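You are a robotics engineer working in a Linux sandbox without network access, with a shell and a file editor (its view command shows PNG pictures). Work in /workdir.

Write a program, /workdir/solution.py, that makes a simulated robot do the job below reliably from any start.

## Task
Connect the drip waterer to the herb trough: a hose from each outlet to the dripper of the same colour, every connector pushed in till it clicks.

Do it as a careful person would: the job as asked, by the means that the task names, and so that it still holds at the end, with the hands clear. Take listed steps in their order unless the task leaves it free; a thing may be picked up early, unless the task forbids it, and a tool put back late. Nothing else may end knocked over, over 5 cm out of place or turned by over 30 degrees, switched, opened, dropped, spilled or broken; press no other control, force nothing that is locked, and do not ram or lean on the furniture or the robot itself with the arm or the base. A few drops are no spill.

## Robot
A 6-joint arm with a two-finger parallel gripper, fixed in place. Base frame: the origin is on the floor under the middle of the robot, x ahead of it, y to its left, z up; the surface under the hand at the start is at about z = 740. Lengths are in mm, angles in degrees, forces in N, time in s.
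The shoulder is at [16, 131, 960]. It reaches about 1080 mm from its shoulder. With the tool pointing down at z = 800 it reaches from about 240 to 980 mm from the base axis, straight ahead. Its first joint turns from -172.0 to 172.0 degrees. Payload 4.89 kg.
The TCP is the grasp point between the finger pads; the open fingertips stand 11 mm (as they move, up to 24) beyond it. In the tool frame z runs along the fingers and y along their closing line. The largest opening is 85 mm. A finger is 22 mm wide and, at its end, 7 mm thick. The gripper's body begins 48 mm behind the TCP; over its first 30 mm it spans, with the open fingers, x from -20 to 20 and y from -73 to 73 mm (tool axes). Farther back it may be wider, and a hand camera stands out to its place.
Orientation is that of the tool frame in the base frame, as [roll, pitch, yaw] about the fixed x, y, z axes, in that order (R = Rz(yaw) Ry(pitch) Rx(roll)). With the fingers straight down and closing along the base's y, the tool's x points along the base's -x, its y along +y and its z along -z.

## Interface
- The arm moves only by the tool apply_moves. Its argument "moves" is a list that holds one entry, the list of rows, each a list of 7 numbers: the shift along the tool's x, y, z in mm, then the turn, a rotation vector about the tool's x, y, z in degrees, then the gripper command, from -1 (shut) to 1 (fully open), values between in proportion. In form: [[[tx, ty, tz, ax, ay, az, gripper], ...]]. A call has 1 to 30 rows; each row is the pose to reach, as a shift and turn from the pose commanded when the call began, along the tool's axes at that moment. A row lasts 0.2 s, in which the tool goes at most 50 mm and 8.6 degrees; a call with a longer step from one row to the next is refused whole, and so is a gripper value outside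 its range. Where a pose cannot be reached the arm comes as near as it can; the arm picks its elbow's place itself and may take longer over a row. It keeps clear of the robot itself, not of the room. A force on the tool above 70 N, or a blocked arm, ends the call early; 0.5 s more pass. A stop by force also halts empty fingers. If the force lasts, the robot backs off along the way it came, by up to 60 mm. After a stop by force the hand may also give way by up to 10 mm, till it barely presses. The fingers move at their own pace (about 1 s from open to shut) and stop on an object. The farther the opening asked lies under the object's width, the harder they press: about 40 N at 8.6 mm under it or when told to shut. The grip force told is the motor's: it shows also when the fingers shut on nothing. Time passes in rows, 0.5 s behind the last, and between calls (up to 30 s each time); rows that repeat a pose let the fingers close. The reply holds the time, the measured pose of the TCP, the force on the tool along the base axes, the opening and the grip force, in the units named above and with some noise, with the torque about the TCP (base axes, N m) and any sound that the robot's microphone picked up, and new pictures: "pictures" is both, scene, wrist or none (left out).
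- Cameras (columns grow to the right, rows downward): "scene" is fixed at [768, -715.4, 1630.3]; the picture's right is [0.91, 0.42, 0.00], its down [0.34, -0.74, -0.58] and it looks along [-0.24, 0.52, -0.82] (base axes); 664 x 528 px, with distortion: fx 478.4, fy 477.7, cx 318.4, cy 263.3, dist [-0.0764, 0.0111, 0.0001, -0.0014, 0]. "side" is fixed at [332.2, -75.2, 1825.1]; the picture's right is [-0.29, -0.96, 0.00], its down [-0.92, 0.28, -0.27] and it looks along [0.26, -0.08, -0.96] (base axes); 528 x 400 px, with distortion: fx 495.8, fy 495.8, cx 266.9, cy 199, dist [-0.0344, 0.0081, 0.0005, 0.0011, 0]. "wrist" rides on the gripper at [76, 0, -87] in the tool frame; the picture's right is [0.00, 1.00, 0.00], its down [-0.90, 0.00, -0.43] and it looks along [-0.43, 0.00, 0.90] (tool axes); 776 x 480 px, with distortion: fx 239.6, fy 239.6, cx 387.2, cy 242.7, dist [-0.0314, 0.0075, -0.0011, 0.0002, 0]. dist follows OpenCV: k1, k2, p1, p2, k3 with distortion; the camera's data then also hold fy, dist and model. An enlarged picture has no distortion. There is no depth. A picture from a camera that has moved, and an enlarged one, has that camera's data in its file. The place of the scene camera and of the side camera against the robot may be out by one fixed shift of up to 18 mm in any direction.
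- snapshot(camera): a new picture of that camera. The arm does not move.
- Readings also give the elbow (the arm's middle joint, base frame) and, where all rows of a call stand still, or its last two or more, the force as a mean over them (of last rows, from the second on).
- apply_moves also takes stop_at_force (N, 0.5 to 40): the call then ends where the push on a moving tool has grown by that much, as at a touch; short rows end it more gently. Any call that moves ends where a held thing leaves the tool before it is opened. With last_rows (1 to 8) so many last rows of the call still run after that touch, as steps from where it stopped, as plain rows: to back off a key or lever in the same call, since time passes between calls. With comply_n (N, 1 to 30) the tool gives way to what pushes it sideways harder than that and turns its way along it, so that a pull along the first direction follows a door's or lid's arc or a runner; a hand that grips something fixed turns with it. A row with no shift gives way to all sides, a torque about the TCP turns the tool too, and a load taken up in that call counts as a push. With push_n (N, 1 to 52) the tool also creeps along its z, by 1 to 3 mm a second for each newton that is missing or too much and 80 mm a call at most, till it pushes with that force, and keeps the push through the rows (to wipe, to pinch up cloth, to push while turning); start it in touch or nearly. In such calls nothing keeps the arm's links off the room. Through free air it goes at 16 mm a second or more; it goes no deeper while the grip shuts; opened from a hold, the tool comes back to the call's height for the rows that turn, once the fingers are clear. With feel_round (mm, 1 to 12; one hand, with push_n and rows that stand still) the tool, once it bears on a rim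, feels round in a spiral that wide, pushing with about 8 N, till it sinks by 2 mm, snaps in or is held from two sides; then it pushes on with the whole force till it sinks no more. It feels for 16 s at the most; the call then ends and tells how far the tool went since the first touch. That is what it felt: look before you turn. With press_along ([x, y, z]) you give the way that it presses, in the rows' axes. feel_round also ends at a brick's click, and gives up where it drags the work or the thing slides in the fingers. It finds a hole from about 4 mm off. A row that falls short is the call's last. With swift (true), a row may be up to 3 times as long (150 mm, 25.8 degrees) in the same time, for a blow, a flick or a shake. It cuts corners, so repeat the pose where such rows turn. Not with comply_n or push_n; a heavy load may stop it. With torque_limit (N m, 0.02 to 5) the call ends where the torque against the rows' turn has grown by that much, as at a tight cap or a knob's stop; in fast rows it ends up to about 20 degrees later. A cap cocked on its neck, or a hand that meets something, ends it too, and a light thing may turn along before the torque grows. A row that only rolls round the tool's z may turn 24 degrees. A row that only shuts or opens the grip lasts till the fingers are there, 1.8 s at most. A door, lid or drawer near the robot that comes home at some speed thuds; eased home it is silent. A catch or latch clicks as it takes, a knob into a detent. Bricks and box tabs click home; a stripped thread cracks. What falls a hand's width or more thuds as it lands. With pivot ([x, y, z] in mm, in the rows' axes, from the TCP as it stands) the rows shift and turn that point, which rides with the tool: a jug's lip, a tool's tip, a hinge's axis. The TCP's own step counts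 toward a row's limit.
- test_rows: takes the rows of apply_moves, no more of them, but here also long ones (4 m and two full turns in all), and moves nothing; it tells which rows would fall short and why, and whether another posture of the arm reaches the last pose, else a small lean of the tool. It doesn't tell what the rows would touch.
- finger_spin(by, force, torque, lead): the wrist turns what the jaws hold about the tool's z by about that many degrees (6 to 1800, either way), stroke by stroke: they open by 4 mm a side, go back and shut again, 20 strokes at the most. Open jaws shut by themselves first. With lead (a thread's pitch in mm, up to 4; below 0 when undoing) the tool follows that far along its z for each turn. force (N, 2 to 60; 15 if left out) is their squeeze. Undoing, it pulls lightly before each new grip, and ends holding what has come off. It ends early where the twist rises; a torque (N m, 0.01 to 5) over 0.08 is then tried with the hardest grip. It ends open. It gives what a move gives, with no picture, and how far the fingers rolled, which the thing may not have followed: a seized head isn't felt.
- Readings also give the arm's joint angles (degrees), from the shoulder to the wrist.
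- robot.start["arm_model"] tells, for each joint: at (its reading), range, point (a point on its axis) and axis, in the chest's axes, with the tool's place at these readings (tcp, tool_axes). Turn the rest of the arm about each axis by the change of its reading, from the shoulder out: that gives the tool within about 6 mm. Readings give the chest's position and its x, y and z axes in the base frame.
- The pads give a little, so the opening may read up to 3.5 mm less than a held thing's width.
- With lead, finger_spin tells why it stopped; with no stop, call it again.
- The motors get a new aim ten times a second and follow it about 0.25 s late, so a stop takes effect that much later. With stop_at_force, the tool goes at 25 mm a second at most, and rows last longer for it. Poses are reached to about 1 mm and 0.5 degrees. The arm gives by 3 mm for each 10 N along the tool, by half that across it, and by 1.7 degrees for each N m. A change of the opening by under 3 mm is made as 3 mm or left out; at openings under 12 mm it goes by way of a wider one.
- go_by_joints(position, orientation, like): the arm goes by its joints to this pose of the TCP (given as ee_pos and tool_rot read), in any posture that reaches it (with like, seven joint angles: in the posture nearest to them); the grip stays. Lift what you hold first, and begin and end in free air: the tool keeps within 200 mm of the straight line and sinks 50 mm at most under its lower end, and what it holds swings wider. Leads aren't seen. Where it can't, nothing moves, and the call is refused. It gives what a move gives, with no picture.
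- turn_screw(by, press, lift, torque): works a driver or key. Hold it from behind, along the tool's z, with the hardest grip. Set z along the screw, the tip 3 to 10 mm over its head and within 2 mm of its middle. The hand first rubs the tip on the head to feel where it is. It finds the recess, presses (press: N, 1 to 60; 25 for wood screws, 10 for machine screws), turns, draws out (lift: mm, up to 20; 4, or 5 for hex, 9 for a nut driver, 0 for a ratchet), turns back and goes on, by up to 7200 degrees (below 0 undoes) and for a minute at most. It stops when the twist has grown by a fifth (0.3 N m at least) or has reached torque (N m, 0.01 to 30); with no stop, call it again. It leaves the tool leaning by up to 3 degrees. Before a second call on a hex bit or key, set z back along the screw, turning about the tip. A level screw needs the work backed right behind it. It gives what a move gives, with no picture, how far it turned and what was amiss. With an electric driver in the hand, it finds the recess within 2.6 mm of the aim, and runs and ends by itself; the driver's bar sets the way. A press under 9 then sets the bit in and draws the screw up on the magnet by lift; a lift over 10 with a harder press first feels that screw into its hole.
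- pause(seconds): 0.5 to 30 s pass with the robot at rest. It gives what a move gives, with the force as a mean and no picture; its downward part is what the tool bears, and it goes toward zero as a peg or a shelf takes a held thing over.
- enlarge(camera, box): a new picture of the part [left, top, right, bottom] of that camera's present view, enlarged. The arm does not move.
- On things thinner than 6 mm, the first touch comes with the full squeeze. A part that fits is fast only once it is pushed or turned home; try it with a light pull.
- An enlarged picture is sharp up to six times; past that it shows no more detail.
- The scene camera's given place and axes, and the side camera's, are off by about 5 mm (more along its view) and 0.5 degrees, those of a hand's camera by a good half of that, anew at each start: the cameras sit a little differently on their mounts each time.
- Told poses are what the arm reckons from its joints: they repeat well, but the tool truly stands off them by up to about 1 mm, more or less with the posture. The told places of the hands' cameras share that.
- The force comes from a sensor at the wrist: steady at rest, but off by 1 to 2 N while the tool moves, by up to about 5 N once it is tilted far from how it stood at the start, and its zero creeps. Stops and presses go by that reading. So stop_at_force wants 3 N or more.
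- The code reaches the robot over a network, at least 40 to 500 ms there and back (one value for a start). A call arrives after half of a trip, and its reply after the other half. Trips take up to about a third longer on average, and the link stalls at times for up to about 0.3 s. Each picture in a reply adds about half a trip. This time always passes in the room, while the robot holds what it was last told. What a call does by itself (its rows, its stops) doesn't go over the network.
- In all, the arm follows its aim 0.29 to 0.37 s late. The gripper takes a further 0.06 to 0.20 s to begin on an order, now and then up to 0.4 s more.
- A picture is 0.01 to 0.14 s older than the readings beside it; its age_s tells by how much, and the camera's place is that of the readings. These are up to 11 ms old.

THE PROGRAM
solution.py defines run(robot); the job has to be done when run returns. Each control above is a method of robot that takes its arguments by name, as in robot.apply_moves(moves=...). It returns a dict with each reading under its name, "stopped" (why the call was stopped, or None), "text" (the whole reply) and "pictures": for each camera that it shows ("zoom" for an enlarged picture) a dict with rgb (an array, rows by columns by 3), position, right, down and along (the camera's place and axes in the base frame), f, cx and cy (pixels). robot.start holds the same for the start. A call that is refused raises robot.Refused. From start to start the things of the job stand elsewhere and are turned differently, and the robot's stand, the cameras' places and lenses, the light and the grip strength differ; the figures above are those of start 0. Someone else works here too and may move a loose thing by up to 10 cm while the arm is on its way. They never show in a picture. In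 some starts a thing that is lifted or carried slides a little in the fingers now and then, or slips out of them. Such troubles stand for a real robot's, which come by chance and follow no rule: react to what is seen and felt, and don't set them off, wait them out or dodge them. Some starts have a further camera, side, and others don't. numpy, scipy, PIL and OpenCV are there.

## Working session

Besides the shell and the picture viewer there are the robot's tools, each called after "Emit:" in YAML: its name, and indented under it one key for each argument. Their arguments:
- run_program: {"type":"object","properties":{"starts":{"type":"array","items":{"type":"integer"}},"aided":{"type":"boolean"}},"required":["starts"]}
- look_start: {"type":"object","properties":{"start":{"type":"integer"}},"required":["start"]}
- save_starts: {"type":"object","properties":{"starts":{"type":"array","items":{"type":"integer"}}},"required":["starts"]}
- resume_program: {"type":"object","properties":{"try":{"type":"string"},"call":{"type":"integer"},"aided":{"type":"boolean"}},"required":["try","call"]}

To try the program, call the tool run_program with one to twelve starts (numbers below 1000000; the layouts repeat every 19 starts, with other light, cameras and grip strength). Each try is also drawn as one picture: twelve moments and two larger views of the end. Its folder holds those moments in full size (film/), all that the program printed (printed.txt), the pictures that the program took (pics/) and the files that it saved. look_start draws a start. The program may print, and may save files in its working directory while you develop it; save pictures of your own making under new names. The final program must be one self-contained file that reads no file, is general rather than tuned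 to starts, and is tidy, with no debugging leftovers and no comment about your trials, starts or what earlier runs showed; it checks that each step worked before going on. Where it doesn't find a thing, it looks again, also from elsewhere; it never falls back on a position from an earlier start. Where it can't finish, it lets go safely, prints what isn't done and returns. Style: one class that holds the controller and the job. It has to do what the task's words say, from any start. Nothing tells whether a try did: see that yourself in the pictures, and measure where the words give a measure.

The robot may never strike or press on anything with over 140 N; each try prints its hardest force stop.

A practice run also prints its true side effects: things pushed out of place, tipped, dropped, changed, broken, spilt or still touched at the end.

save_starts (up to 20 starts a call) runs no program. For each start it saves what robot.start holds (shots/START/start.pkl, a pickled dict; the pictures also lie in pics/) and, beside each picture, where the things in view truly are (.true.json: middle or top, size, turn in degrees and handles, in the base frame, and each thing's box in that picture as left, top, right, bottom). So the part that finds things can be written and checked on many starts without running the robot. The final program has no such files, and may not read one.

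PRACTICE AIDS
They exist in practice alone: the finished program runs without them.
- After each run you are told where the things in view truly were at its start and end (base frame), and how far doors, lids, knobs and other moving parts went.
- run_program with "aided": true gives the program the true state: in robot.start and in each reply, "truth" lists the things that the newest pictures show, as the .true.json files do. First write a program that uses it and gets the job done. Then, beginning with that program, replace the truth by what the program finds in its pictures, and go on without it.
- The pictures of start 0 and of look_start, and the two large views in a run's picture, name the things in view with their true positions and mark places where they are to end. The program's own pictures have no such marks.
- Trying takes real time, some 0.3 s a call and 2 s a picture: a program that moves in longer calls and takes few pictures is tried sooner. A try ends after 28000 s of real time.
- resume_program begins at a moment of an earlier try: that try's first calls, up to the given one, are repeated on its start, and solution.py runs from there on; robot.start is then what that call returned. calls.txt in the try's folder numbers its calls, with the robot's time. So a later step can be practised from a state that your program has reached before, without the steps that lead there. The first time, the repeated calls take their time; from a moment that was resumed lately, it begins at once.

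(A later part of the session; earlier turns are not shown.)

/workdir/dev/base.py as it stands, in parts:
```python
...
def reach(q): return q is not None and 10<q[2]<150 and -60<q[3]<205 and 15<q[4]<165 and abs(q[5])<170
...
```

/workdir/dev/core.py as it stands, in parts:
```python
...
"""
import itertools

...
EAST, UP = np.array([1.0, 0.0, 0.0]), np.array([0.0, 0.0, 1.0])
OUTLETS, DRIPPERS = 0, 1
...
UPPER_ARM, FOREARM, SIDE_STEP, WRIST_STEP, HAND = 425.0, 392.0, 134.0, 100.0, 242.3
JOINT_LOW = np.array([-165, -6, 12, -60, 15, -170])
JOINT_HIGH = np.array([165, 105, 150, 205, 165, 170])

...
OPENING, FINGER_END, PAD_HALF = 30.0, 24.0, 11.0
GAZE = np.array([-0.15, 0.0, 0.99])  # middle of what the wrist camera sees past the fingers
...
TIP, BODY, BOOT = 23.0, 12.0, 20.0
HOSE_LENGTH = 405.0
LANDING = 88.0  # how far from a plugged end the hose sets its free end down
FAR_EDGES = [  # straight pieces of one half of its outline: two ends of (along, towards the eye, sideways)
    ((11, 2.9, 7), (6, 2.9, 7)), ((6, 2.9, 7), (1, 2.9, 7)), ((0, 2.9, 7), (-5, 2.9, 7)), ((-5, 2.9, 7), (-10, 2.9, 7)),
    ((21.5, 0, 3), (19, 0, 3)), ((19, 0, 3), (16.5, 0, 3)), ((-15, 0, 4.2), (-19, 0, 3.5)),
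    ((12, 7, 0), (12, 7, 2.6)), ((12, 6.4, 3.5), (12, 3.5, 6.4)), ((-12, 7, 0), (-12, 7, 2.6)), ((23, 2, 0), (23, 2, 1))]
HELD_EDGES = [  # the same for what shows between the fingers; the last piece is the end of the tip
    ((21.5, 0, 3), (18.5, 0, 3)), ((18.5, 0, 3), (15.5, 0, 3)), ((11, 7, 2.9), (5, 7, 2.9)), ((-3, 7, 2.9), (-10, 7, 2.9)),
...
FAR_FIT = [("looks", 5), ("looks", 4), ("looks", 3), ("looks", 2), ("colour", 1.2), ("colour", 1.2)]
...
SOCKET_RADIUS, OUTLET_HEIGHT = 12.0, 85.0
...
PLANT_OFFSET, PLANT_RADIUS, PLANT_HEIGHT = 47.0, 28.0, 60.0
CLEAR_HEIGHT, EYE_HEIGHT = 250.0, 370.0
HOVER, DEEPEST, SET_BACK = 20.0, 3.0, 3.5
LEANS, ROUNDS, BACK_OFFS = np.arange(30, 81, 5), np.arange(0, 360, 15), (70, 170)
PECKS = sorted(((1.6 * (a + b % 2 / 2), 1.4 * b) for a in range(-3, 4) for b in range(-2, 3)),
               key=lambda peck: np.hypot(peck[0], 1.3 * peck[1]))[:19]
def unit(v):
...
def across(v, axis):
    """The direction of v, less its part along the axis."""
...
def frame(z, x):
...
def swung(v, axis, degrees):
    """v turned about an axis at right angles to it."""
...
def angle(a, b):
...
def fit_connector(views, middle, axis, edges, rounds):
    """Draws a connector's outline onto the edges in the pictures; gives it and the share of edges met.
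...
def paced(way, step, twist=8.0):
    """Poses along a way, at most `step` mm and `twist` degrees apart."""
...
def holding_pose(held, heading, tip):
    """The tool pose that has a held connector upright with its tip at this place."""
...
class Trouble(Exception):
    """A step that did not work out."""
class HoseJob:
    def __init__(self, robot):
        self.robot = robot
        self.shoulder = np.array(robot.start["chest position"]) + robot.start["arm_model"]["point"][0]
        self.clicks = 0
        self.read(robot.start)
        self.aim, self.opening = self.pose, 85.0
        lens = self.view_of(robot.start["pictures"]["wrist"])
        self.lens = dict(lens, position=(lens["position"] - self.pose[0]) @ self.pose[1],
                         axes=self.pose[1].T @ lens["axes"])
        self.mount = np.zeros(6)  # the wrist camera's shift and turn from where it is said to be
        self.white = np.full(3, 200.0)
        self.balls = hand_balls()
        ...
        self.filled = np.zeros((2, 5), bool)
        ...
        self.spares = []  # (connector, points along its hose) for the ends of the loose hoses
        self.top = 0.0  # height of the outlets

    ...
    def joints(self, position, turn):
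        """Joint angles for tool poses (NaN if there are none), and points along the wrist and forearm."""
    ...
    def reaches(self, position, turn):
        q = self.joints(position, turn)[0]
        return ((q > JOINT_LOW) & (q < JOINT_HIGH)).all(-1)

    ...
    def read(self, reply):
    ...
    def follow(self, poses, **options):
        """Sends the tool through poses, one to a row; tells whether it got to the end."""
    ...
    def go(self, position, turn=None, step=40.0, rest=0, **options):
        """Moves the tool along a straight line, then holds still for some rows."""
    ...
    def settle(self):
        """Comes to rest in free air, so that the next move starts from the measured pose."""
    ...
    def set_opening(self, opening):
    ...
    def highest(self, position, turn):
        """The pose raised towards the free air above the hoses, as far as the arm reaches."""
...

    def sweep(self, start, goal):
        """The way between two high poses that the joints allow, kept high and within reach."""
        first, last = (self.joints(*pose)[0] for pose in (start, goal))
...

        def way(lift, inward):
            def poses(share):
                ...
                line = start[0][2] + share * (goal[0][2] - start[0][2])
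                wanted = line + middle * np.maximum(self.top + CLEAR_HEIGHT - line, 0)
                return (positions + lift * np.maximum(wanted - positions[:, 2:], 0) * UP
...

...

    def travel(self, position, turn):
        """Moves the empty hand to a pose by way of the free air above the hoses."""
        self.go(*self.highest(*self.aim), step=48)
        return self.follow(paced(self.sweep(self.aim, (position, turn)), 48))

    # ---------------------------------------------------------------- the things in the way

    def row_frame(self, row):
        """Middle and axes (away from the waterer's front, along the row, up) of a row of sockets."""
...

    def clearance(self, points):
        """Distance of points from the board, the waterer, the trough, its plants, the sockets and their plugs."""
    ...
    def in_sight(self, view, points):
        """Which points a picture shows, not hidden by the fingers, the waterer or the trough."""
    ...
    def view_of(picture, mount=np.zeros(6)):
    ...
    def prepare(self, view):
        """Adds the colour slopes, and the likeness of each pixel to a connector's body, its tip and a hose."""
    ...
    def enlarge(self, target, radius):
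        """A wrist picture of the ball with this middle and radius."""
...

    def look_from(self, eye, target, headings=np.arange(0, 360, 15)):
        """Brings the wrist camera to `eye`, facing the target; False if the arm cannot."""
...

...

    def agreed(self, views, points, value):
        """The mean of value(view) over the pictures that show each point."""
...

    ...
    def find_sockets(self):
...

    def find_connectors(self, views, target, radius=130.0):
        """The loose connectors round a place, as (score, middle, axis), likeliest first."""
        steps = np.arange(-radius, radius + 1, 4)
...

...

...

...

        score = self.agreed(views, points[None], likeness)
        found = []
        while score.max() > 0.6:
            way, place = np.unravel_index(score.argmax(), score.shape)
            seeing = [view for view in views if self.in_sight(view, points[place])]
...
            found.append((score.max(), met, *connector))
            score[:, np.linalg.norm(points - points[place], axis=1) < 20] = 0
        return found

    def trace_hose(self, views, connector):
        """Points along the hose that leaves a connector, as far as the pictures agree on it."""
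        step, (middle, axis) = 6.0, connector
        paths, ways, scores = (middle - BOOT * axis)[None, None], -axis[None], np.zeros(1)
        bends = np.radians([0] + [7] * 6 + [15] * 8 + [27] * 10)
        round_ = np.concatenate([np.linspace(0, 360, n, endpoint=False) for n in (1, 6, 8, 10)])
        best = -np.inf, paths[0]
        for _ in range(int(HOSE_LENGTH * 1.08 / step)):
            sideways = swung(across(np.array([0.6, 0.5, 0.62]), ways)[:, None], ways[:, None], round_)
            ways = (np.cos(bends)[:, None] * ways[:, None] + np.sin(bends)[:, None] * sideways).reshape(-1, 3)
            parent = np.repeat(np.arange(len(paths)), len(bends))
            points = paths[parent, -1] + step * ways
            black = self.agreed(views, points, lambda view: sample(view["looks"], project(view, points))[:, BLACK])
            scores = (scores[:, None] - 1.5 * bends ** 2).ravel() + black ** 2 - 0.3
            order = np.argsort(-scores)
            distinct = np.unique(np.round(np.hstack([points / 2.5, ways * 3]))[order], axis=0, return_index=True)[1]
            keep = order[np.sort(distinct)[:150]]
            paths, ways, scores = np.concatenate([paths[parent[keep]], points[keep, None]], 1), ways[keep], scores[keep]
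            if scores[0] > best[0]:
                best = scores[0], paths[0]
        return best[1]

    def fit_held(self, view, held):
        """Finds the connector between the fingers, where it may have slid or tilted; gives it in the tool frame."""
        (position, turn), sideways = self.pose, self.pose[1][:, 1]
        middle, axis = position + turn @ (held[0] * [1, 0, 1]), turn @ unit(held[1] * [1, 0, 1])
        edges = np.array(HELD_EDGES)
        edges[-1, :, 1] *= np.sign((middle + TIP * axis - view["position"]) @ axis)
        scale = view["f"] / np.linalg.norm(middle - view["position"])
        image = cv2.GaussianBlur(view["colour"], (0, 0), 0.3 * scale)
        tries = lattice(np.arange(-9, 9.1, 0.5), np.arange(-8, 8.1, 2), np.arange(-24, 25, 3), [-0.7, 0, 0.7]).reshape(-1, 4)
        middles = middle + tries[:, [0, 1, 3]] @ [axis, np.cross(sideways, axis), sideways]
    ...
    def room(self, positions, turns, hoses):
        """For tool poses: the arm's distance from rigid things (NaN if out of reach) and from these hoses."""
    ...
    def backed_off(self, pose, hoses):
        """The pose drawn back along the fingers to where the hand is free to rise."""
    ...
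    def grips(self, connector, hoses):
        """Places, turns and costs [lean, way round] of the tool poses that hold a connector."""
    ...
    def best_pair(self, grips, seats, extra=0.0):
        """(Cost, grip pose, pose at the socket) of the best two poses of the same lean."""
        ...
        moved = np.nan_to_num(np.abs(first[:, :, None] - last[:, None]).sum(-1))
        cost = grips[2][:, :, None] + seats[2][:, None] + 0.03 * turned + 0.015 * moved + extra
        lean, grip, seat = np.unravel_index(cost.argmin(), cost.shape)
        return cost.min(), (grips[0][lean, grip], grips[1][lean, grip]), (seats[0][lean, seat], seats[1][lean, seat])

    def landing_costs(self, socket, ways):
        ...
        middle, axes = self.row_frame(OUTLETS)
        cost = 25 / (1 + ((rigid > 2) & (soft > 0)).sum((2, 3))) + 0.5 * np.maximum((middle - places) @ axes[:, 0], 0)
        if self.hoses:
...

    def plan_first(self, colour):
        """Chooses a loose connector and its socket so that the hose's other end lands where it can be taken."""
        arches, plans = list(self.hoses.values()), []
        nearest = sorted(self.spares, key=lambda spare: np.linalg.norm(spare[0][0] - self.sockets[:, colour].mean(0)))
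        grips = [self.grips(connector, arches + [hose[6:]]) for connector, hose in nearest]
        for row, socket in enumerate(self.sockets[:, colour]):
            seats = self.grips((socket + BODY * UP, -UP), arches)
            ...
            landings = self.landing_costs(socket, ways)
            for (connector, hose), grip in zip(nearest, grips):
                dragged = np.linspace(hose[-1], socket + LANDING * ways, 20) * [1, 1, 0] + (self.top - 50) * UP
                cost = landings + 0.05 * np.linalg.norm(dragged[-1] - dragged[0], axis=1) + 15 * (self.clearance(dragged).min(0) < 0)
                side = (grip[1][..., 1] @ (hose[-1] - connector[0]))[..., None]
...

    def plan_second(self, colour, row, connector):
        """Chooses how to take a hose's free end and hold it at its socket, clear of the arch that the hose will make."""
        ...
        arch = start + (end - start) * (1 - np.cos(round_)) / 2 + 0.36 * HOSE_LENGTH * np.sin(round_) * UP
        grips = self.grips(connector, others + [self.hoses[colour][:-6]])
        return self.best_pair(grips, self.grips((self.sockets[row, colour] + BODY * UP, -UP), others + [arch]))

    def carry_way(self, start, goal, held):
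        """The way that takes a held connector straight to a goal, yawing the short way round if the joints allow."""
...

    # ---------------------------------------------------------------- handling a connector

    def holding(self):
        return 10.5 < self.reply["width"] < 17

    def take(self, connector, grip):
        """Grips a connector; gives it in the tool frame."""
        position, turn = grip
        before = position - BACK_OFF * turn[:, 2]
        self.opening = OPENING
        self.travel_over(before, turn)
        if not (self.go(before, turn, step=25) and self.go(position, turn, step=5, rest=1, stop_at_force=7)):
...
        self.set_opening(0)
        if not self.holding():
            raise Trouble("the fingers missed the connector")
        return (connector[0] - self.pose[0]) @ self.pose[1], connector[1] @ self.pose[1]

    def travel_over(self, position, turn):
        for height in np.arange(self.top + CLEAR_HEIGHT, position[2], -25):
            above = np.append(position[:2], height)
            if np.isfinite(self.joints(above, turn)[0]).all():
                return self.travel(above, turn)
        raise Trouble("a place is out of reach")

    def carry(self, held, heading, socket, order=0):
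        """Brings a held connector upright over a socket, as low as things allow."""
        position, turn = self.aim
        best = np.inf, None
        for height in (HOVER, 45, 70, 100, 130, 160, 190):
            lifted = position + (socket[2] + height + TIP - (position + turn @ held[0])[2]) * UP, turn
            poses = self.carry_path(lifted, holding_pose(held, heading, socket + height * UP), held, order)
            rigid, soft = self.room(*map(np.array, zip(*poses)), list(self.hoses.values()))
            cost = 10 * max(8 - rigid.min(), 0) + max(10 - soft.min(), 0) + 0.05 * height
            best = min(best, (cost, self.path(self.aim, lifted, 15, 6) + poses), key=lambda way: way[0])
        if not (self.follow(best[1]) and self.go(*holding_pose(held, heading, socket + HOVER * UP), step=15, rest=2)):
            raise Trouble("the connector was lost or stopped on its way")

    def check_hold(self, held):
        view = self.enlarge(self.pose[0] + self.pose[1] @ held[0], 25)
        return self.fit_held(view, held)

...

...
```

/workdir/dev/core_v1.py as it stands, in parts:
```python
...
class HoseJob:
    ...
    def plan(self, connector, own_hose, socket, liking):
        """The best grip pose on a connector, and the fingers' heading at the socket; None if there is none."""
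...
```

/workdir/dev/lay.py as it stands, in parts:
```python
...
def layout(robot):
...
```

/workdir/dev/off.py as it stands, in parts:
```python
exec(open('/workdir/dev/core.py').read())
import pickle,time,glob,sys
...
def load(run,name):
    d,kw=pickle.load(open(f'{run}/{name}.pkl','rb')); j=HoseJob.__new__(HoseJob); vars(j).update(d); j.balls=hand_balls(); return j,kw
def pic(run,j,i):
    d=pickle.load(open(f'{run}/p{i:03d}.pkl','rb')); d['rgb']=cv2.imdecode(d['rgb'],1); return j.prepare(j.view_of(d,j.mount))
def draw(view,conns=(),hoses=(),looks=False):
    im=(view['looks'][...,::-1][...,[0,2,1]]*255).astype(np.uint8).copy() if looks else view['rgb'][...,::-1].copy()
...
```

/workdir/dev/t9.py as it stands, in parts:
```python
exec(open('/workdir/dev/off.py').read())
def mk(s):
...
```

```bash
cd /workdir; python3 - <<'E'
s=open('dev/core.py').read()
def cut(a,b,new):
    global s
    i=s.index(a); k=s.index(b,i); s=s[:i]+new+s[k:]
s=s.replace('np.array([-165, -6, 12, -60, 15, -170])','np.array([-165, -30, 12, -60, 20, -170])').replace('np.array([165, 105, 150, 205, 165, 170])','np.array([165, 105, 154, 238, 144, 170])')
s=s.replace('''        return ((q > JOINT_LOW) & (q < JOINT_HIGH)).all(-1)''','''        clear_of_stand = q[..., 1] > -6 - 0.3 * np.maximum(60 - q[..., 0], 0)
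        return ((q > JOINT_LOW) & (q < JOINT_HIGH)).all(-1) & clear_of_stand''')
s=s.replace('HOVER, DEEPEST, SET_BACK = 20.0, 3.0, 3.5','HOVER, DEEPEST, SET_BACK = 20.0, 3.0, 2.5')
s=s.replace('CLEAR_HEIGHT, EYE_HEIGHT = 250.0, 370.0','CLEAR_HEIGHT, EYE_HEIGHT = 250.0, 385.0')
s=s.replace('cost = 25 / (1 +','cost = 50 / (1 +')
s=s.replace('''    def sweep(self, start, goal):
        """The way between two high poses that the joints allow, kept high and within reach."""''','''    def sweep(self, start, goal, level):
        """The way between two poses that the joints allow, kept up at a level and within reach."""''')
s=s.replace('np.maximum(self.top + CLEAR_HEIGHT - line, 0)','np.maximum(level - line, 0)').replace('self.sweep(self.aim, (position, turn)), 48))','self.sweep(self.aim, (position, turn), self.top + CLEAR_HEIGHT), 48))')
s=s.replace('''    # ---------------------------------------------------------------- the things in the way''','''    def descend(self, position, turn):
        """Goes down to a pose, slowly and ready to stop once among the rigid things."""
        above = position + max(self.top + 110 - position[2], 0) * UP
        if self.aim[0][2] > above[2] and not self.go(above, turn, step=35):
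            return False
        return self.go(position, turn, step=5, stop_at_force=9)

    # ---------------------------------------------------------------- the things in the way''')
cut('    def look_from(','    def agreed(','''    def look_from(self, eye, target, headings=ROUNDS):
        """Brings the wrist camera to `eye`, facing the target; False if the arm cannot."""
        turns = frame(target - eye, swung(EAST, UP, headings)) @ frame(GAZE, EAST).T
        positions = eye - turns @ self.lens["position"]
        q = self.joints(positions, turns)[0]
        effort = np.abs(q - np.delete(self.reply["joint angles"], 2)).sum(1) + 0.3 * np.abs(q[:, 5])
        best = np.where(self.reaches(positions, turns), effort, np.inf).argmin()
        if not self.reaches(positions[best], turns[best]):
            return False
        arrived = self.travel(positions[best], turns[best])
        self.settle()
        return arrived

    def survey(self, target, radii=(260, 130), out=250.0):
        """Pictures of a place from above it and from four sides; one list of them for each radius."""
        views = []
        above = np.append(target[:2], self.top + EYE_HEIGHT)
        self.surveys += 1
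        ways = swung(across(self.shoulder - target, UP), UP, 34 * self.surveys % 90 + np.array([0, 90, 180, 270]))
        for way in [0 * UP, *ways]:
            if any(self.look_from(above + share * out * way - drop * UP, target)
                   for share in (1, 0.75, 0.5, 0.3) for drop in (0, 30)):
                views.append([self.enlarge(target, radius) for radius in radii])
        if len(views) < 3:
            raise Trouble("a place could not be looked at")
        return [list(same) for same in zip(*views)]

''')
s=s.replace('self.clicks = 0\n','self.clicks = self.surveys = 0\n')
s=s.replace('''    def find_connectors(self, views, target, radius=130.0):
        """The loose connectors round a place, as (score, middle, axis), likeliest first."""''','''    def find_connectors(self, views, target, radius, least, apart):
        """The likeliest loose connectors round a place, as (likeness, share of edges met, connector)."""''')
cut('        found = []\n        while score.max() > 0.6:','    def trace_hose(','''        found = []
        while score.max() > least and len(found) < 14:
            way, place = np.unravel_index(score.argmax(), score.shape)
            seeing = [view for view in views if self.in_sight(view, points[place])]
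            connector, met = fit_connector(seeing, points[place], axes[way], FAR_EDGES, FAR_FIT)
            found.append((score.max(), met, connector))
            score[:, np.linalg.norm(points - points[place], axis=1) < apart] = 0
        return sorted(found, key=lambda find: -find[0] - find[1])

    def note_spares(self, place):
        """Renews the list of the loose hoses' ends round a place."""
        wide, close = self.survey(place)
        self.spares = [spare for spare in self.spares if np.linalg.norm((spare[0][0] - place)[:2]) > 120]
        taken = [hose[end] for hose in self.hoses.values() for end in (0, -1)] + [hose[0] for _, hose in self.spares]
        for likeness, met, connector in self.find_connectors(close, place, 130, 0.62, 20):
            if likeness + met > 1.5 and all(np.linalg.norm(connector[0] - BOOT * connector[1] - boot) > 12 for boot in taken):
                hose = self.trace_hose(wide, connector)
                taken.append(hose[0])
                if len(hose) > 15:
                    self.spares.append((connector, hose))

    def find_spares(self):
        """Looks for the loose hoses beside the waterer, then farther afield, till there are enough."""
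        middle, axes = self.row_frame(OUTLETS)
        for out, along in SEARCH:
            if len(self.spares) >= 2 * (~self.filled.any(0)).sum() - 1:
                break
            with contextlib.suppress(Trouble):
                self.note_spares(middle + axes @ [out, along, 7 - OUTLET_HEIGHT])
        if not self.spares:
            raise Trouble("no loose hose was found")

    def find_free_end(self, colour, row):
        """Follows the hose from its plug in this row to its other connector."""
        socket = self.sockets[row, colour]
        wide = self.survey(np.append((socket + self.hoses[colour][-1])[:2] / 2, self.top + 30), [260])[0]
        for _ in range(2):
            end = self.trace_hose(wide, (socket + BODY * UP, -UP))[-1]
            more, close = self.survey(end - 15 * UP, [260, 80], out=330)
            wide += more
            hose = self.hoses[colour] = self.trace_hose(wide, (socket + BODY * UP, -UP))
            if len(hose) * TRACE_STEP < 0.88 * HOSE_LENGTH:
                continue
            for likeness, met, (middle, axis) in self.find_connectors(close, hose[-1], 44, 0.45, 7):
                gaps = np.linalg.norm(hose[-12:] - (middle - BOOT * axis), axis=1)
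                boot = len(hose) - len(gaps) + gaps.argmin()
                if met > 0.6 and gaps.min() < 16 and angle(hose[boot] - hose[boot - 5], axis) < 45:
                    self.hoses[colour] = hose[:boot + 1]
                    return middle, axis
        raise Trouble("the free end of a hose was not found")

    def inspect(self):
        """Sees which plugs are still seated and how their hoses run."""
        wide, close = self.survey(self.sockets.mean((0, 1)) + 45 * UP, [300, 190])
        for row, colour in np.argwhere(self.filled):
            plug = self.sockets[row, colour] + BODY * UP
            seeing = [view for view in close if self.in_sight(view, plug)]
            if len(seeing) >= 3:
                (middle, axis), met = fit_connector(seeing, plug, -UP, PLUG_EDGES, FAR_FIT[1:])
                self.filled[row, colour] = met > 0.45 and np.linalg.norm(middle - plug) < 3.5 and angle(axis, -UP) < 10
        self.hoses, self.joined = {}, np.zeros(5, bool)
        for row, colour in np.argwhere(self.filled):
            if not self.joined[colour]:
                hose = self.trace_hose(wide, (self.sockets[row, colour] + BODY * UP, -UP))
                gaps = np.linalg.norm(hose - self.sockets[1 - row, colour] - (BODY + BOOT) * UP, axis=1)
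                self.joined[colour] = self.filled[:, colour].all() and gaps.min() < 20
                self.hoses[colour] = hose[:gaps.argmin() + 1] if self.joined[colour] else max(hose, self.hoses.get(colour, []), key=len)

''')
s=s.replace('step, (middle, axis) = 6.0, connector','step, (middle, axis) = TRACE_STEP, connector').replace('HOSE_LENGTH = 405.0\n','HOSE_LENGTH, TRACE_STEP = 405.0, 6.0\n')
s=s.replace('HELD_EDGES = [','PLUG_EDGES = FAR_EDGES[:4] + FAR_EDGES[6:10]\nHELD_EDGES = [')
s=s.replace('import itertools','import contextlib\nimport itertools')
s=s.replace('PECKS = sorted(','''SEARCH = [(0, 295), (0, -295), (80, 100), (80, -100), (200, 300), (200, -300), (0, 520), (0, -520), (-140, 120),
          (-140, -120), (200, 520), (200, -520), (300, 100), (300, -100)]  # from the outlets: towards the trough, along the row
PECKS = sorted(''')
s=s.replace('''        self.top = 0.0  # height''','''        self.joined = np.zeros(5, bool)  # colours whose hose was seen to run from outlet to dripper
        self.setbacks = 0  # failed tries in a row; they make the planning try other ways
        self.chance = np.random.default_rng(0)
        self.top = 0.0  # height''')
s=s.replace('''0.015 * moved + extra
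''','''0.015 * moved + extra
        cost += 3 * self.setbacks * (self.chance.normal(size=grips[2].shape)[:, :, None] + self.chance.normal(size=seats[2].shape)[:, None])
''')
cut('        nearest = sorted(self.spares','        for row, socket in enumerate(self.sockets[:, colour])','''        grips = [self.grips(connector, arches + [hose[6:]]) for connector, hose in self.spares]
''')
s=s.replace('in zip(nearest, grips)','in zip(self.spares, grips)').replace('0.05 * np.linalg.norm(dragged[-1] - dragged[0], axis=1)','0.1 * np.linalg.norm(dragged[-1] - dragged[0], axis=1)')
s=s.replace('''        grips = self.grips(connector, others + [self.hoses[colour][:-6]])
        return self.best_pair(grips, self.grips((self.sockets[row, colour] + BODY * UP, -UP), others + [arch]))''','''        grips = self.grips(connector, others + [self.hoses[colour][:-6]])
        return self.best_pair(grips, self.grips((self.sockets[row, colour] + BODY * UP, -UP), others + [arch]))''')
s=s[:s.index('    # ---------------------------------------------------------------- handling a connector')]+'''    # ---------------------------------------------------------------- handling a connector

    def holding(self):
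        return self.opening == 0 and 10.5 < self.reply["width"] < 17

    def take(self, connector, grip, hoses):
        """Grips a connector, if it still is where it was seen; gives it in the tool frame."""
        before, near = self.backed_off(grip, hoses), grip[0] - BACK_OFFS[0] * grip[1][:, 2]
        self.opening = OPENING
        if not (self.travel(*self.highest(*before)) and self.descend(*before) and self.go(near, step=5, stop_at_force=9)):
            raise Trouble("the hand met something on its way to a connector")
        self.settle()
        view = self.enlarge(connector[0], 45)
        (middle, _), met = fit_connector([view], *connector, FAR_EDGES, FAR_FIT)
        moved = np.linalg.norm(np.cross(middle - connector[0], unit(middle - view["position"])))
        if met < 0.5 or moved > 4:
            raise Trouble("a connector is no longer where it was seen")
        if not self.go(*grip, step=5, rest=1, stop_at_force=7):
            raise Trouble("the fingers met something beside a connector")
        self.set_opening(0)
        self.taken_at = self.aim
        if not self.holding():
            raise Trouble("the fingers missed a connector")
        return self.check_hold(((connector[0] - self.pose[0]) @ self.pose[1], connector[1] @ self.pose[1]))

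    def check_hold(self, held):
        """Sees how the connector sits in the fingers."""
        if not self.holding():
            raise Trouble("a connector slipped out of the fingers")
        seen, met = self.fit_held(self.enlarge(self.pose[0] + self.pose[1] @ (held[0] + 1.5 * held[1]), 31), held)
        self.held = seen if met > 0.65 else (held[0] * [1, 0, 1], unit(held[1] * [1, 0, 1]))
        return self.held

    def carry(self, held, goal, hoses, tether=None):
        """Lifts a held connector over what is in the way and lowers it to a goal."""
        position, turn = self.aim
        rise = (goal[0] + goal[1] @ held[0] - position - turn @ held[0])[2]
        best, share = (np.inf, None), np.linspace(0, 1, 40)[:, None]
        for height in np.arange(0, 231, 23) + max(-rise, 0):
            start, end = (position + (rise + height) * UP, turn), (goal[0] + height * UP, goal[1])
            way = self.carry_way(start, end, held) or self.sweep(start, end, min(start[0][2], end[0][2]))
            positions, turns = way(share)
            rigid, soft = self.room(positions, turns, hoses)
            tips, boots = (positions + turns @ (held[0] + along * held[1]) for along in (TIP, -BOOT))
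            rigid = np.nan_to_num(np.minimum(rigid, self.clearance(tips) - 3), nan=-30)
            if hoses:
                soft = np.minimum(soft, spatial.cKDTree(np.concatenate(hoses)).query(tips)[0] - 8)
            cost = 10 * np.maximum(8 - rigid, 0).max() + 0.15 * np.maximum(12 - soft, 0).sum() + 0.03 * height
            if tether is not None:
                cost += 0.5 * max(np.linalg.norm(boots - tether, axis=1).max() - 0.72 * HOSE_LENGTH, 0)
            best = min(best, (cost, start, way), key=lambda plan: plan[0])
        _, start, way = best
        if not (self.go(*start, step=15) and self.follow(paced(way, 20, 5)) and self.descend(*goal)):
            raise Trouble("a connector was lost or stopped on its way")
        self.settle()

    def press(self, force, floor):
        """Pushes down in short steps till a click is heard, the force is reached or the tool is down at a height."""
        clicks = self.clicks
        while self.clicks == clicks and self.force[2] < force and self.pose[0][2] > floor and self.aim[0][2] > floor - 15:
            if not self.go(self.aim[0] - 2.2 * UP, rest=2) or not self.holding():
                raise Trouble("a connector slipped while it was pushed")
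        return self.clicks > clicks

    def insert(self, held, heading, socket):
        """Feels for the hole round the place where it was seen, then pushes the connector in till it clicks."""
        sideways = np.cross(UP, heading)
        for pecks in PECKS[:1], PECKS[:7], PECKS[7:]:
            held = self.check_hold(held)
            for ahead, aside in pecks:
                position, turn = holding_pose(held, heading, socket + ahead * heading + aside * sideways)
                self.go(position + 2 * UP, turn, step=8, rest=2)
                zero = self.force[2]
                if self.press(zero + 8, position[2] - 9):
                    return
                depth = position[2] - self.pose[0][2]
                if depth > 8.5 and self.force[2] < zero + 4:
                    raise Trouble("a socket is no longer where it was seen")
                if depth > 3 and self.push_home(zero, position[2] - 14, heading):
                    return
                self.go(position + 2 * UP, step=8)
                if depth > 3:
                    break
            self.go(*holding_pose(held, heading, socket + HOVER * UP), step=8)
            self.settle()
        raise Trouble("a connector did not click in")

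    def push_home(self, zero, floor, heading):
        """Pushes an entered connector on; if it binds, leans on it a little from either side."""
        entered = self.aim[0]
        for ahead in (2, -2, 4, -4, 0):
            if self.press(zero + 29, floor):
                return True
            self.go(entered + ahead * heading, step=3, rest=2)
        return False

    def let_go(self, hoses):
        """Opens the fingers and draws the hand back."""
        self.go(*self.pose, rest=1)
        self.set_opening(OPENING)
        self.go(*self.backed_off(self.aim, hoses), step=12)

    def recover(self):
        """Sets down what the hand holds, where it was taken, and gets the hand clear."""
        hoses = list(self.hoses.values())
        if self.holding() and np.linalg.norm(self.aim[0] - self.taken_at[0]) > 10:
            with contextlib.suppress(Trouble):
                self.carry(self.held, (self.taken_at[0] + 15 * UP, self.taken_at[1]), hoses)
            if self.holding():
                self.go(np.append(self.aim[0][:2], self.top - OUTLET_HEIGHT), step=5, stop_at_force=4)
        if self.aim[0][2] < self.top + CLEAR_HEIGHT - 60 or self.opening == 0:
            self.let_go(hoses)

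    # ---------------------------------------------------------------- the job

    def order(self):
        """The colours from one end of the trough to the other, such that few outlets get hemmed in by earlier plugs."""
        outlets, drippers = self.sockets @ self.row_frame(OUTLETS)[1][:, 1]

        def hemmed(order):
            return sum(outlets[order[:n]].min() < outlets[order[n]] < outlets[order[:n]].max() for n in range(1, len(order)))

        return min(np.argsort(drippers), np.argsort(-drippers), key=hemmed)

    def plug(self, colour, row, connector, grip, seat, own_hose):
        """Takes a connector, brings it to a socket and clicks it in."""
        others = [hose for other, hose in self.hoses.items() if other != colour]
        socket, heading = self.sockets[row, colour], across(seat[1][:, 2], UP)
        tether = self.sockets[1 - row, colour] + (BODY + BOOT) * UP if self.filled[1 - row, colour] else None
        held = self.take(connector, grip, others + [own_hose])
        self.carry(held, holding_pose(held, heading, socket + HOVER * UP), others, tether)
        self.insert(held, heading, socket)
        self.filled[row, colour] = True
        self.let_go(others)

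    def plug_first_end(self, colour):
        if not self.spares:
            self.find_spares()
        cost, grip, seat, row, connector, hose = self.plan_first(colour)
        if cost == np.inf:
            raise Trouble("no loose connector can be taken")
        self.plug(colour, row, connector, grip, seat, hose[6:])
        self.spares = [spare for spare in self.spares if spatial.distance.cdist(spare[1][:1], hose).min() > 15]
        side = np.sign(grip[1][:, 1] @ (hose[-1] - connector[0]))
        self.hoses[colour] = self.sockets[row, colour] + np.outer([0, LANDING], side * seat[1][:, 1])

    def plug_second_end(self, colour):
        row = self.filled[:, colour].argmin()
        connector = self.find_free_end(colour, 1 - row)
        cost, grip, seat = self.plan_second(colour, row, connector)
        if cost == np.inf:
            raise Trouble("the free end of a hose cannot be taken")
        self.plug(colour, row, connector, grip, seat, self.hoses[colour][:-6])
        self.inspect()

    def run(self):
        self.find_sockets()
        order, failures = self.order(), np.zeros(5, int)
        while left := [colour for colour in order if not self.filled[:, colour].all() and failures[colour] < 6]:
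            colour = left[0]
            try:
                (self.plug_second_end if self.filled[:, colour].any() else self.plug_first_end)(colour)
                self.setbacks = 0
            except Trouble as trouble:
                print(trouble)
                failures[colour] += 1
                self.setbacks += 1
                self.recover()
                if not self.filled[:, colour].any():
                    self.spares = []
                self.inspect()


def run(robot):
    HoseJob(robot).run()
'''
open('dev/core.py','w').write(s)
E
python3 dev/t9.py 7 6 2 12
```

```text
L 7 | b D v-221 l40 h-15 f-105 c34 > l40 g159 h-120 c15 | y O v244 l40 h150 f60 c57 > l35 g-109 h-15 c68 | p O v-311 l75 h45 f-45 c51 > l40 g36 h-30 c33 | r O v284 l40 h-45 f45 c46 > l55 g-43 h-30 c29 | g D v364 l40 h-15 f75 c47 > l50 g-29 h-90 c45  12s
L 6 | b D v-221 l40 h-3 f-93 c35 > l40 g3 h-33 c10 | y O v244 l30 h177 f87 c51 > l35 g-82 h-18 c57 | p O v-311 l40 h12 f-78 c39 > l45 g0 h-33 c28 | r O v284 l35 h-18 f72 c36 > l50 g-17 h-33 c30 | g D v364 l40 h-18 f72 c47 > l40 g-23 h12 c19  15s
L 2 | b D v-221 l75 h4 f-86 c49 > l40 g-5 h-26 c9 | y O v204 l55 h-11 f79 c52 > l35 g-91 h-11 c59 | p O v-311 l75 h4 f-86 c52 > l40 g-5 h-26 c35 | r O v284 l55 h-11 f79 c38 > l55 g-9 h-26 c30 | g D v364 l55 h-11 f79 c48 > l40 g-3 h4 c12  12s
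L12 | b D v-221 l40 h-16 f-106 c34 > l40 g-10 h-16 c9 | y O v204 l45 h-1 f89 c49 > l40 g-68 h29 c62 | p O v-311 l40 h14 f-76 c38 > l45 g2 h-31 c29 | r O v284 l40 h-1 f89 c35 > l50 g-15 h-31 c31 | g D v364 l45 h-16 f74 c48 > l40 g-35 h-1 c16  12s
```

```bash
cd /workdir; df -h . | tail -1; du -sh runs/008_start3 runs/008_start3/pics; ls runs/008_start3/pics | wc -l; ls runs/008_start3/pics | head -8; cat runs/008_start3/pics/$(ls runs/008_start3/pics | grep zoom | grep -v true | grep json | head -1) | tr -d ' \n' | cut -c1-500; nproc; free -g | head -2
```

```text
/dev/vda        252G  2.3G   79G   3% /
37M	runs/008_start3
64
000_scene.json
000_scene.png
000_side.json
000_side.png
000_wrist.json
000_wrist.png
005_zoom.json
005_zoom.png
{"position":[539.9,-375.0,1205.3],"right":[-0.7078,0.7064,-0.0035],"down":[0.6759,0.6788,0.2869],"along":[0.205,0.2007,-0.9579],"f":411.0,"cx":387.7,"cy":367.9,"age_s":0.052}
2
               total        used        free      shared  buff/cache   available
Mem:               3           0           3           0           0           3
```

```bash
cd /workdir; cat > dev/hooks.py <<'E'


# ======================= development only
import pickle, time, traceback
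np.set_printoptions(precision=1, suppress=True, linewidth=250, legacy='1.25')
Z = UP
LOG = open('log.txt', 'w')
def say(*a): print(*a, file=LOG, flush=True)
class Spy:
    def __init__(s, robot): s.r = robot; s.start = robot.start; s.Refused = robot.Refused; s.n = 0; s.truth = None; s.loud = False; s.meta = open('meta.pkl', 'wb'); s.fmax = 0
    def __getattr__(s, name):
        def call(**kw):
            rep = getattr(s.r, name)(**kw); s.n += 1
            if rep.get('truth'): s.truth = rep['truth']
            if name == 'apply_moves':
                extra = [l for l in rep['text'].split('\n') if l.split(':')[0] not in ('time','ee_pos','tool_rot','ft_force','torque','width','finger_force','joint angles','elbow','chest position','chest axes',"joints allow a turn about the tool's z of",'mean force')]
                say(f'{"   " if extra or s.loud else "  ."}#{s.n} t{rep["time"]} p', np.array(rep['ee_pos']), 'F', rep.get('mean force', rep['ft_force']), 'w', rep['width'], 'q', np.round(rep['joint angles']).astype(int), extra or '')
            for c in rep.get('pictures', {}).values():
                c['id'] = s.n; d = {k: v for k, v in c.items() if k != 'rgb'}; d['truth'] = rep.get('truth'); pickle.dump(d, s.meta); s.meta.flush()
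            return rep
        return call
def dump(job, name, **kw):
    d = {k: v for k, v in vars(job).items() if k not in ('robot', 'reply', 'balls', 'bo', 'hd')}; d['lens'] = {k: v for k, v in d['lens'].items() if k != 'picture'}; d['lens']['rgb'] = np.zeros(d['lens']['rgb'].shape[:2] + (0,))
    d['reply'] = {k: v for k, v in job.reply.items() if k != 'pictures'}
    pickle.dump((d, kw), open(f'{job.robot.n:04d}_{name}.pkl', 'wb'))
def ids(views): return [v['id'] for v in views]
class Dev(HoseJob):
    def __init__(s, robot):
        super().__init__(Spy(robot)); W, u, v = layout(robot)
        s.bo = lambda P: np.stack([(P-W)@u, (P-W)@v, P[..., 2]], -1).round().astype(int); s.hd = lambda a: int(round(np.degrees(np.arctan2(a@v, a@u))))
    def say(s, *a): say(f'#{s.robot.n} t{s.reply["time"]:.0f}', *a)
    def near(s, m):
        ts = [t for t in s.robot.truth or [] if t['name'] == 'hose connector']
        if not ts: return ''
        t = min(ts, key=lambda t: np.linalg.norm(t['centre'] - m)); return f'err {(m - t["centre"]).round()} tilt {t["tilt"]}'
    def survey(s, target, *a, **k):
        r = super().survey(target, *a, **k); dump(s, 'survey', target=target, views=[ids(x) for x in r]); s.say('survey', s.bo(target), len(r[0])); return r
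    def note_spares(s, place):
        super().note_spares(place); s.say('spares', [(*s.bo(c[0]).tolist(), len(h) * 6) for c, h in s.spares])
    def find_connectors(s, *a):
        r = super().find_connectors(*a); s.say('cands', [(round(float(l), 2), round(float(m), 2)) for l, m, c in r]); return r
    def find_free_end(s, colour, row):
        try: m, a = super().find_free_end(colour, row)
        finally: h = s.hoses[colour]; s.say('trace', len(h) * 6 - 6, s.bo(h[::-1][::11][::-1]).tolist())
        s.say('B', s.bo(m), 'tilt %.0f' % angle(a, -Z), 'dir', s.hd(a), s.near(m + 1.5 * a)); return m, a
    def inspect(s):
        super().inspect(); s.say('inspect', s.filled.astype(int).tolist(), s.joined.astype(int), {int(c): (len(h) * 6, s.bo(h[len(h) // 2]).tolist()) for c, h in s.hoses.items()})
    def plan_first(s, colour):
        dump(s, 'plan1', colour=colour); r = cost, grip, seat, row, con, hose = super().plan_first(colour)
        s.say('PLAN1', s.bo(s.sockets[row, colour]), 'from', s.bo(con[0]), 'lean %.0f' % angle(grip[1][:, 2], con[1]), 'h', s.hd(seat[1][:, 2]), 'flop', s.hd(seat[1][:, 1] * np.sign(grip[1][:, 1] @ (hose[-1] - con[0]))), 'cost %.0f' % cost); return r
    def plan_second(s, colour, row, con):
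        dump(s, 'plan2', colour=colour, row=row, con=con); r = cost, grip, seat = super().plan_second(colour, row, con)
        s.say('PLAN2', s.bo(s.sockets[row, colour]), 'lean %.0f' % angle(grip[1][:, 2], con[1]), 'g', s.hd(grip[1][:, 2]), 'h', s.hd(seat[1][:, 2]), 'cost %.0f' % cost); return r
    def fit_held(s, view, held):
        dump(s, 'held', held=held, pic=view['id']); (m, a), met = r = super().fit_held(view, held)
        s.say('held', m, 'lean %.1f' % np.degrees(np.arctan2(a[0], a[2])), 'dtip', m + 23 * a - held[0] - 23 * held[1], 'met %.2f' % met, s.near(s.pose[0] + s.pose[1] @ (m + 1.5 * a))); return r
    def enlarge(s, target, radius):
        v = super().enlarge(target, radius)
        if radius == 45: dump(s, 'approach', pic=v['id'], target=target)
        return v
    def insert(s, *a):
        s.robot.loud = True; n = s.robot.n
        try: super().insert(*a); s.say('CLICK after', s.robot.n - n, 'calls')
        finally: s.robot.loud = False
    def recover(s):
        s.say('TROUBLE', traceback.format_exc().strip().split('\n')[-1]); super().recover()
def run(robot):
    job = Dev(robot)
    try: job.run()
    except Exception: say('CRASH', traceback.format_exc()); raise
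    job.say('END', job.filled.sum(), job.joined.sum(), 'cpu %.0f' % time.process_time())
E
cat > dev/mk.sh <<'E'
cd /workdir; cat dev/core.py dev/hooks.py dev/lay.py > solution.py; python3 -c "import ast;ast.parse(open('solution.py').read())"
E
python3 - <<'E'
s=open('/workdir/dev/off.py').read()
a=s.index('def pic('); b=s.index('def draw(')
s=s[:a]+'''_M={}
def meta(run):
    if run not in _M:
        _M[run]={}; f=open(run+'/meta.pkl','rb')
        try:
            while 1: d=pickle.load(f); _M[run][d['id']]=d
        except EOFError: pass
    return _M[run]
def pic(run,j,i):
    d=dict(meta(run)[i]); d['rgb']=cv2.imread(glob.glob(f'{run}/pics/{i:03d}_*.png')[0])[...,::-1].copy(); return j.prepare(j.view_of(d,j.mount))
'''+s[b:]
s=s.replace("open(f'{run}/{name}.pkl','rb')","open(glob.glob(f'{run}/*{name}*.pkl')[0],'rb')")
open('/workdir/dev/off.py','w').write(s)
E
sh dev/mk.sh
```

```text
(no output)
```

Emit:
run_program:
  starts: [0,3,13]
  aided: true

```text
start 0: the program ran to its end; ended at 3457 s after 2474 calls; force stops 0; side effects: none; picture: runs/010_start0/film.png
truly, at the start (base frame, mm): drip hose middle [630.0, 144.0, 754.0]; hose connector middle [511.0, 161.0, 757.0], turned -88.0 degrees; hose connector middle [513.0, 121.0, 757.0], turned -88.0 degrees; drip hose middle [632.0, 64.0, 754.0]; hose connector middle [514.0, 81.0, 757.0], turned -88.0 degrees; hose connector middle [515.0, 41.0, 757.0], turned -88.0 degrees; drip hose middle [634.0, -16.0, 754.0]; hose connector middle [516.0, 1.0, 757.0], turned -88.0 degrees; hose connector middle [517.0, -39.0, 757.0], turned -88.0 degrees; drip hose middle [647.0, -481.0, 754.0]; hose connector middle [528.0, -464.0, 757.0], turned -88.0 degrees; hose connector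 middle [530.0, -504.0, 757.0], turned -88.0 degrees; drip hose middle [650.0, -571.0, 754.0]; hose connector middle [531.0, -554.0, 757.0], turned -88.0 degrees; hose connector middle [532.0, -594.0, 757.0], turned -88.0 degrees
truly, at the end (base frame, mm): drip hose middle [537.0, -149.0, 810.0]; hose connector middle [550.0, -163.0, 845.0], turned 136.0 degrees; hose connector middle [395.0, -160.0, 747.0], turned 93.0 degrees; drip hose middle [629.0, 54.0, 754.0]; hose connector middle [512.0, 34.0, 757.0], turned -72.0 degrees; hose connector middle [518.0, 17.0, 757.0], turned -81.0 degrees; drip hose middle [589.0, -203.0, 813.0]; hose connector middle [551.0, -203.0, 845.0], turned 92.0 degrees; hose connector middle [532.0, -130.0, 777.0], turned 85.0 degrees; drip hose middle [633.0, -344.0, 913.0]; hose connector middle [717.0, -379.0, 847.0], turned -104.0 degrees; hose connector middle [553.0, -283.0, 845.0], turned -136.0 degrees; drip hose middle [648.0, -579.0, 754.0]; hose connector middle [531.0, -590.0, 757.0], turned -76.0 degrees; hose connector middle [532.0, -606.0, 757.0], turned -84.0 degrees; herb trough middle [737.0, -238.0, 822.0], turned -88.0 degrees
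a socket is no longer where it was seen
the free end of a hose was not found
the free end of a hose was not found
the free end of a hose was not found
the fingers missed a connector
the free end of a hose was not found
the fingers met something beside a connector
the fingers met something beside a connector
the fingers missed a connector
the fingers met something beside a connector
a connector was lost or stopped on its way
the fingers met something beside a connector
the free end of a hose was not found
the free end of a hose was not found
the free end of a hose was not found
the free end of a hose was not found
the free end of a hose was not found
the free end of a hose was not found
a connector is no longer where it was seen
the fingers met something beside a connector
the fingers met something beside a connector
the fingers met something beside a connector
the fingers met something beside a connector
the fingers met something beside a connector

start 3: the program ran to its end; ended at 1764 s after 1115 calls; force stops 0; side effects: none; picture: runs/010_start3/film.png
truly, at the start (base frame, mm): drip hose middle [800.0, -109.0, 754.0]; hose connector middle [727.0, -14.0, 757.0], turned -133.0 degrees; hose connector middle [700.0, -43.0, 757.0], turned -133.0 degrees; drip hose middle [745.0, -168.0, 754.0]; hose connector middle [673.0, -72.0, 757.0], turned -133.0 degrees; hose connector middle [645.0, -101.0, 757.0], turned -133.0 degrees; drip hose middle [690.0, -226.0, 754.0]; hose connector middle [618.0, -130.0, 757.0], turned -133.0 degrees; hose connector middle [590.0, -160.0, 757.0], turned -133.0 degrees; drip hose middle [372.0, -565.0, 754.0]; hose connector middle [299.0, -469.0, 757.0], turned -133.0 degrees; hose connector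 middle [272.0, -498.0, 757.0], turned -133.0 degrees; drip hose middle [310.0, -630.0, 754.0]; hose connector middle [238.0, -535.0, 757.0], turned -133.0 degrees; hose connector middle [210.0, -564.0, 757.0], turned -133.0 degrees; drip waterer middle [471.0, -329.0, 792.0], turned -133.0 degrees
truly, at the end (base frame, mm): drip hose middle [574.0, -365.0, 937.0]; hose connector middle [472.0, -329.0, 845.0], turned -76.0 degrees; hose connector middle [685.0, -338.0, 847.0], turned -136.0 degrees; drip hose middle [567.0, -345.0, 952.0]; hose connector middle [637.0, -388.0, 847.0], turned -157.0 degrees; hose connector middle [527.0, -271.0, 845.0], turned -136.0 degrees; drip hose middle [577.0, -263.0, 860.0]; hose connector middle [541.0, -353.0, 761.0], turned -128.0 degrees; hose connector middle [500.0, -300.0, 845.0], turned -135.0 degrees; drip hose middle [475.0, -450.0, 949.0]; hose connector middle [493.0, -541.0, 847.0], turned -136.0 degrees; hose connector middle [445.0, -359.0, 845.0], turned -148.0 degrees; drip hose middle [528.0, -369.0, 923.0]; hose connector middle [418.0, -388.0, 845.0], turned -134.0 degrees; hose connector middle [589.0, -440.0, 847.0], turned -132.0 degrees; drip waterer middle [472.0, -330.0, 792.0], turned -133.0 degrees
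the free end of a hose cannot be taken
the free end of a hose cannot be taken
the free end of a hose cannot be taken
the free end of a hose cannot be taken
the free end of a hose cannot be taken
the free end of a hose cannot be taken
a connector is no longer where it was seen

start 13: the program ran to its end; ended at 8665 s after 5592 calls; force stops 0; side effects: none; picture: runs/010_start13/film.png
truly, at the start (base frame, mm): drip hose middle [745.0, 153.0, 754.0]; hose connector middle [626.0, 164.0, 757.0], turned -86.0 degrees; hose connector middle [629.0, 124.0, 757.0], turned -86.0 degrees; drip hose middle [751.0, 74.0, 754.0]; hose connector middle [632.0, 84.0, 757.0], turned -86.0 degrees; hose connector middle [635.0, 44.0, 757.0], turned -86.0 degrees; drip hose middle [757.0, -6.0, 754.0]; hose connector middle [638.0, 5.0, 757.0], turned -86.0 degrees; hose connector middle [641.0, -35.0, 757.0], turned -86.0 degrees; drip hose middle [794.0, -470.0, 754.0]; hose connector middle [674.0, -459.0, 757.0], turned -86.0 degrees; hose connector middle [677.0, -499.0, 757.0], turned -86.0 degrees; drip hose middle [801.0, -560.0, 754.0]; hose connector middle [681.0, -549.0, 757.0], turned -86.0 degrees; hose connector middle [684.0, -589.0, 757.0], turned -86.0 degrees; drip waterer middle [687.0, -237.0, 792.0], turned -86.0 degrees
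truly, at the end (base frame, mm): drip hose middle [829.0, -163.0, 901.0]; hose connector middle [836.0, -86.0, 847.0], turned -106.0 degrees; hose connector middle [805.0, -115.0, 772.0], turned -108.0 degrees; drip hose middle [718.0, -216.0, 834.0]; hose connector middle [803.0, -133.0, 760.0], turned 150.0 degrees; hose connector middle [677.0, -126.0, 845.0], turned -124.0 degrees; drip hose middle [780.0, -108.0, 800.0]; hose connector middle [647.0, -49.0, 759.0], turned -94.0 degrees; hose connector middle [745.0, -252.0, 760.0], turned -37.0 degrees; drip hose middle [892.0, -436.0, 911.0]; hose connector middle [853.0, -365.0, 847.0], turned -76.0 degrees; hose connector middle [904.0, -419.0, 771.0], turned -72.0 degrees; drip hose middle [791.0, -313.0, 814.0]; hose connector middle [678.0, -307.0, 758.0], turned 64.0 degrees; hose connector middle [702.0, -230.0, 833.0], turned 67.0 degrees; drip waterer middle [681.0, -165.0, 792.0], turned -85.0 degrees
a connector was lost or stopped on its way
a place could not be looked at
a place could not be looked at
a place could not be looked at
a place could not be looked at
a place could not be looked at
a connector was lost or stopped on its way
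the fingers met something beside a connector
the free end of a hose cannot be taken
the free end of a hose cannot be taken
the free end of a hose cannot be taken
the free end of a hose cannot be taken
the free end of a hose cannot be taken
the fingers met something beside a connector
the fingers met something beside a connector
the free end of a hose was not found
a socket is no longer where it was seen
a socket is no longer where it was seen
a connector is no longer where it was seen
a socket is no longer where it was seen
a socket is no longer where it was seen
a socket is no longer where it was seen
a socket is no longer where it was seen
a connector was lost or stopped on its way
a connector did not click in
the fingers met something beside a connector
a connector was lost or stopped on its way
the hand met something on its way to a connector
a connector did not click in
the free end of a hose cannot be taken
```

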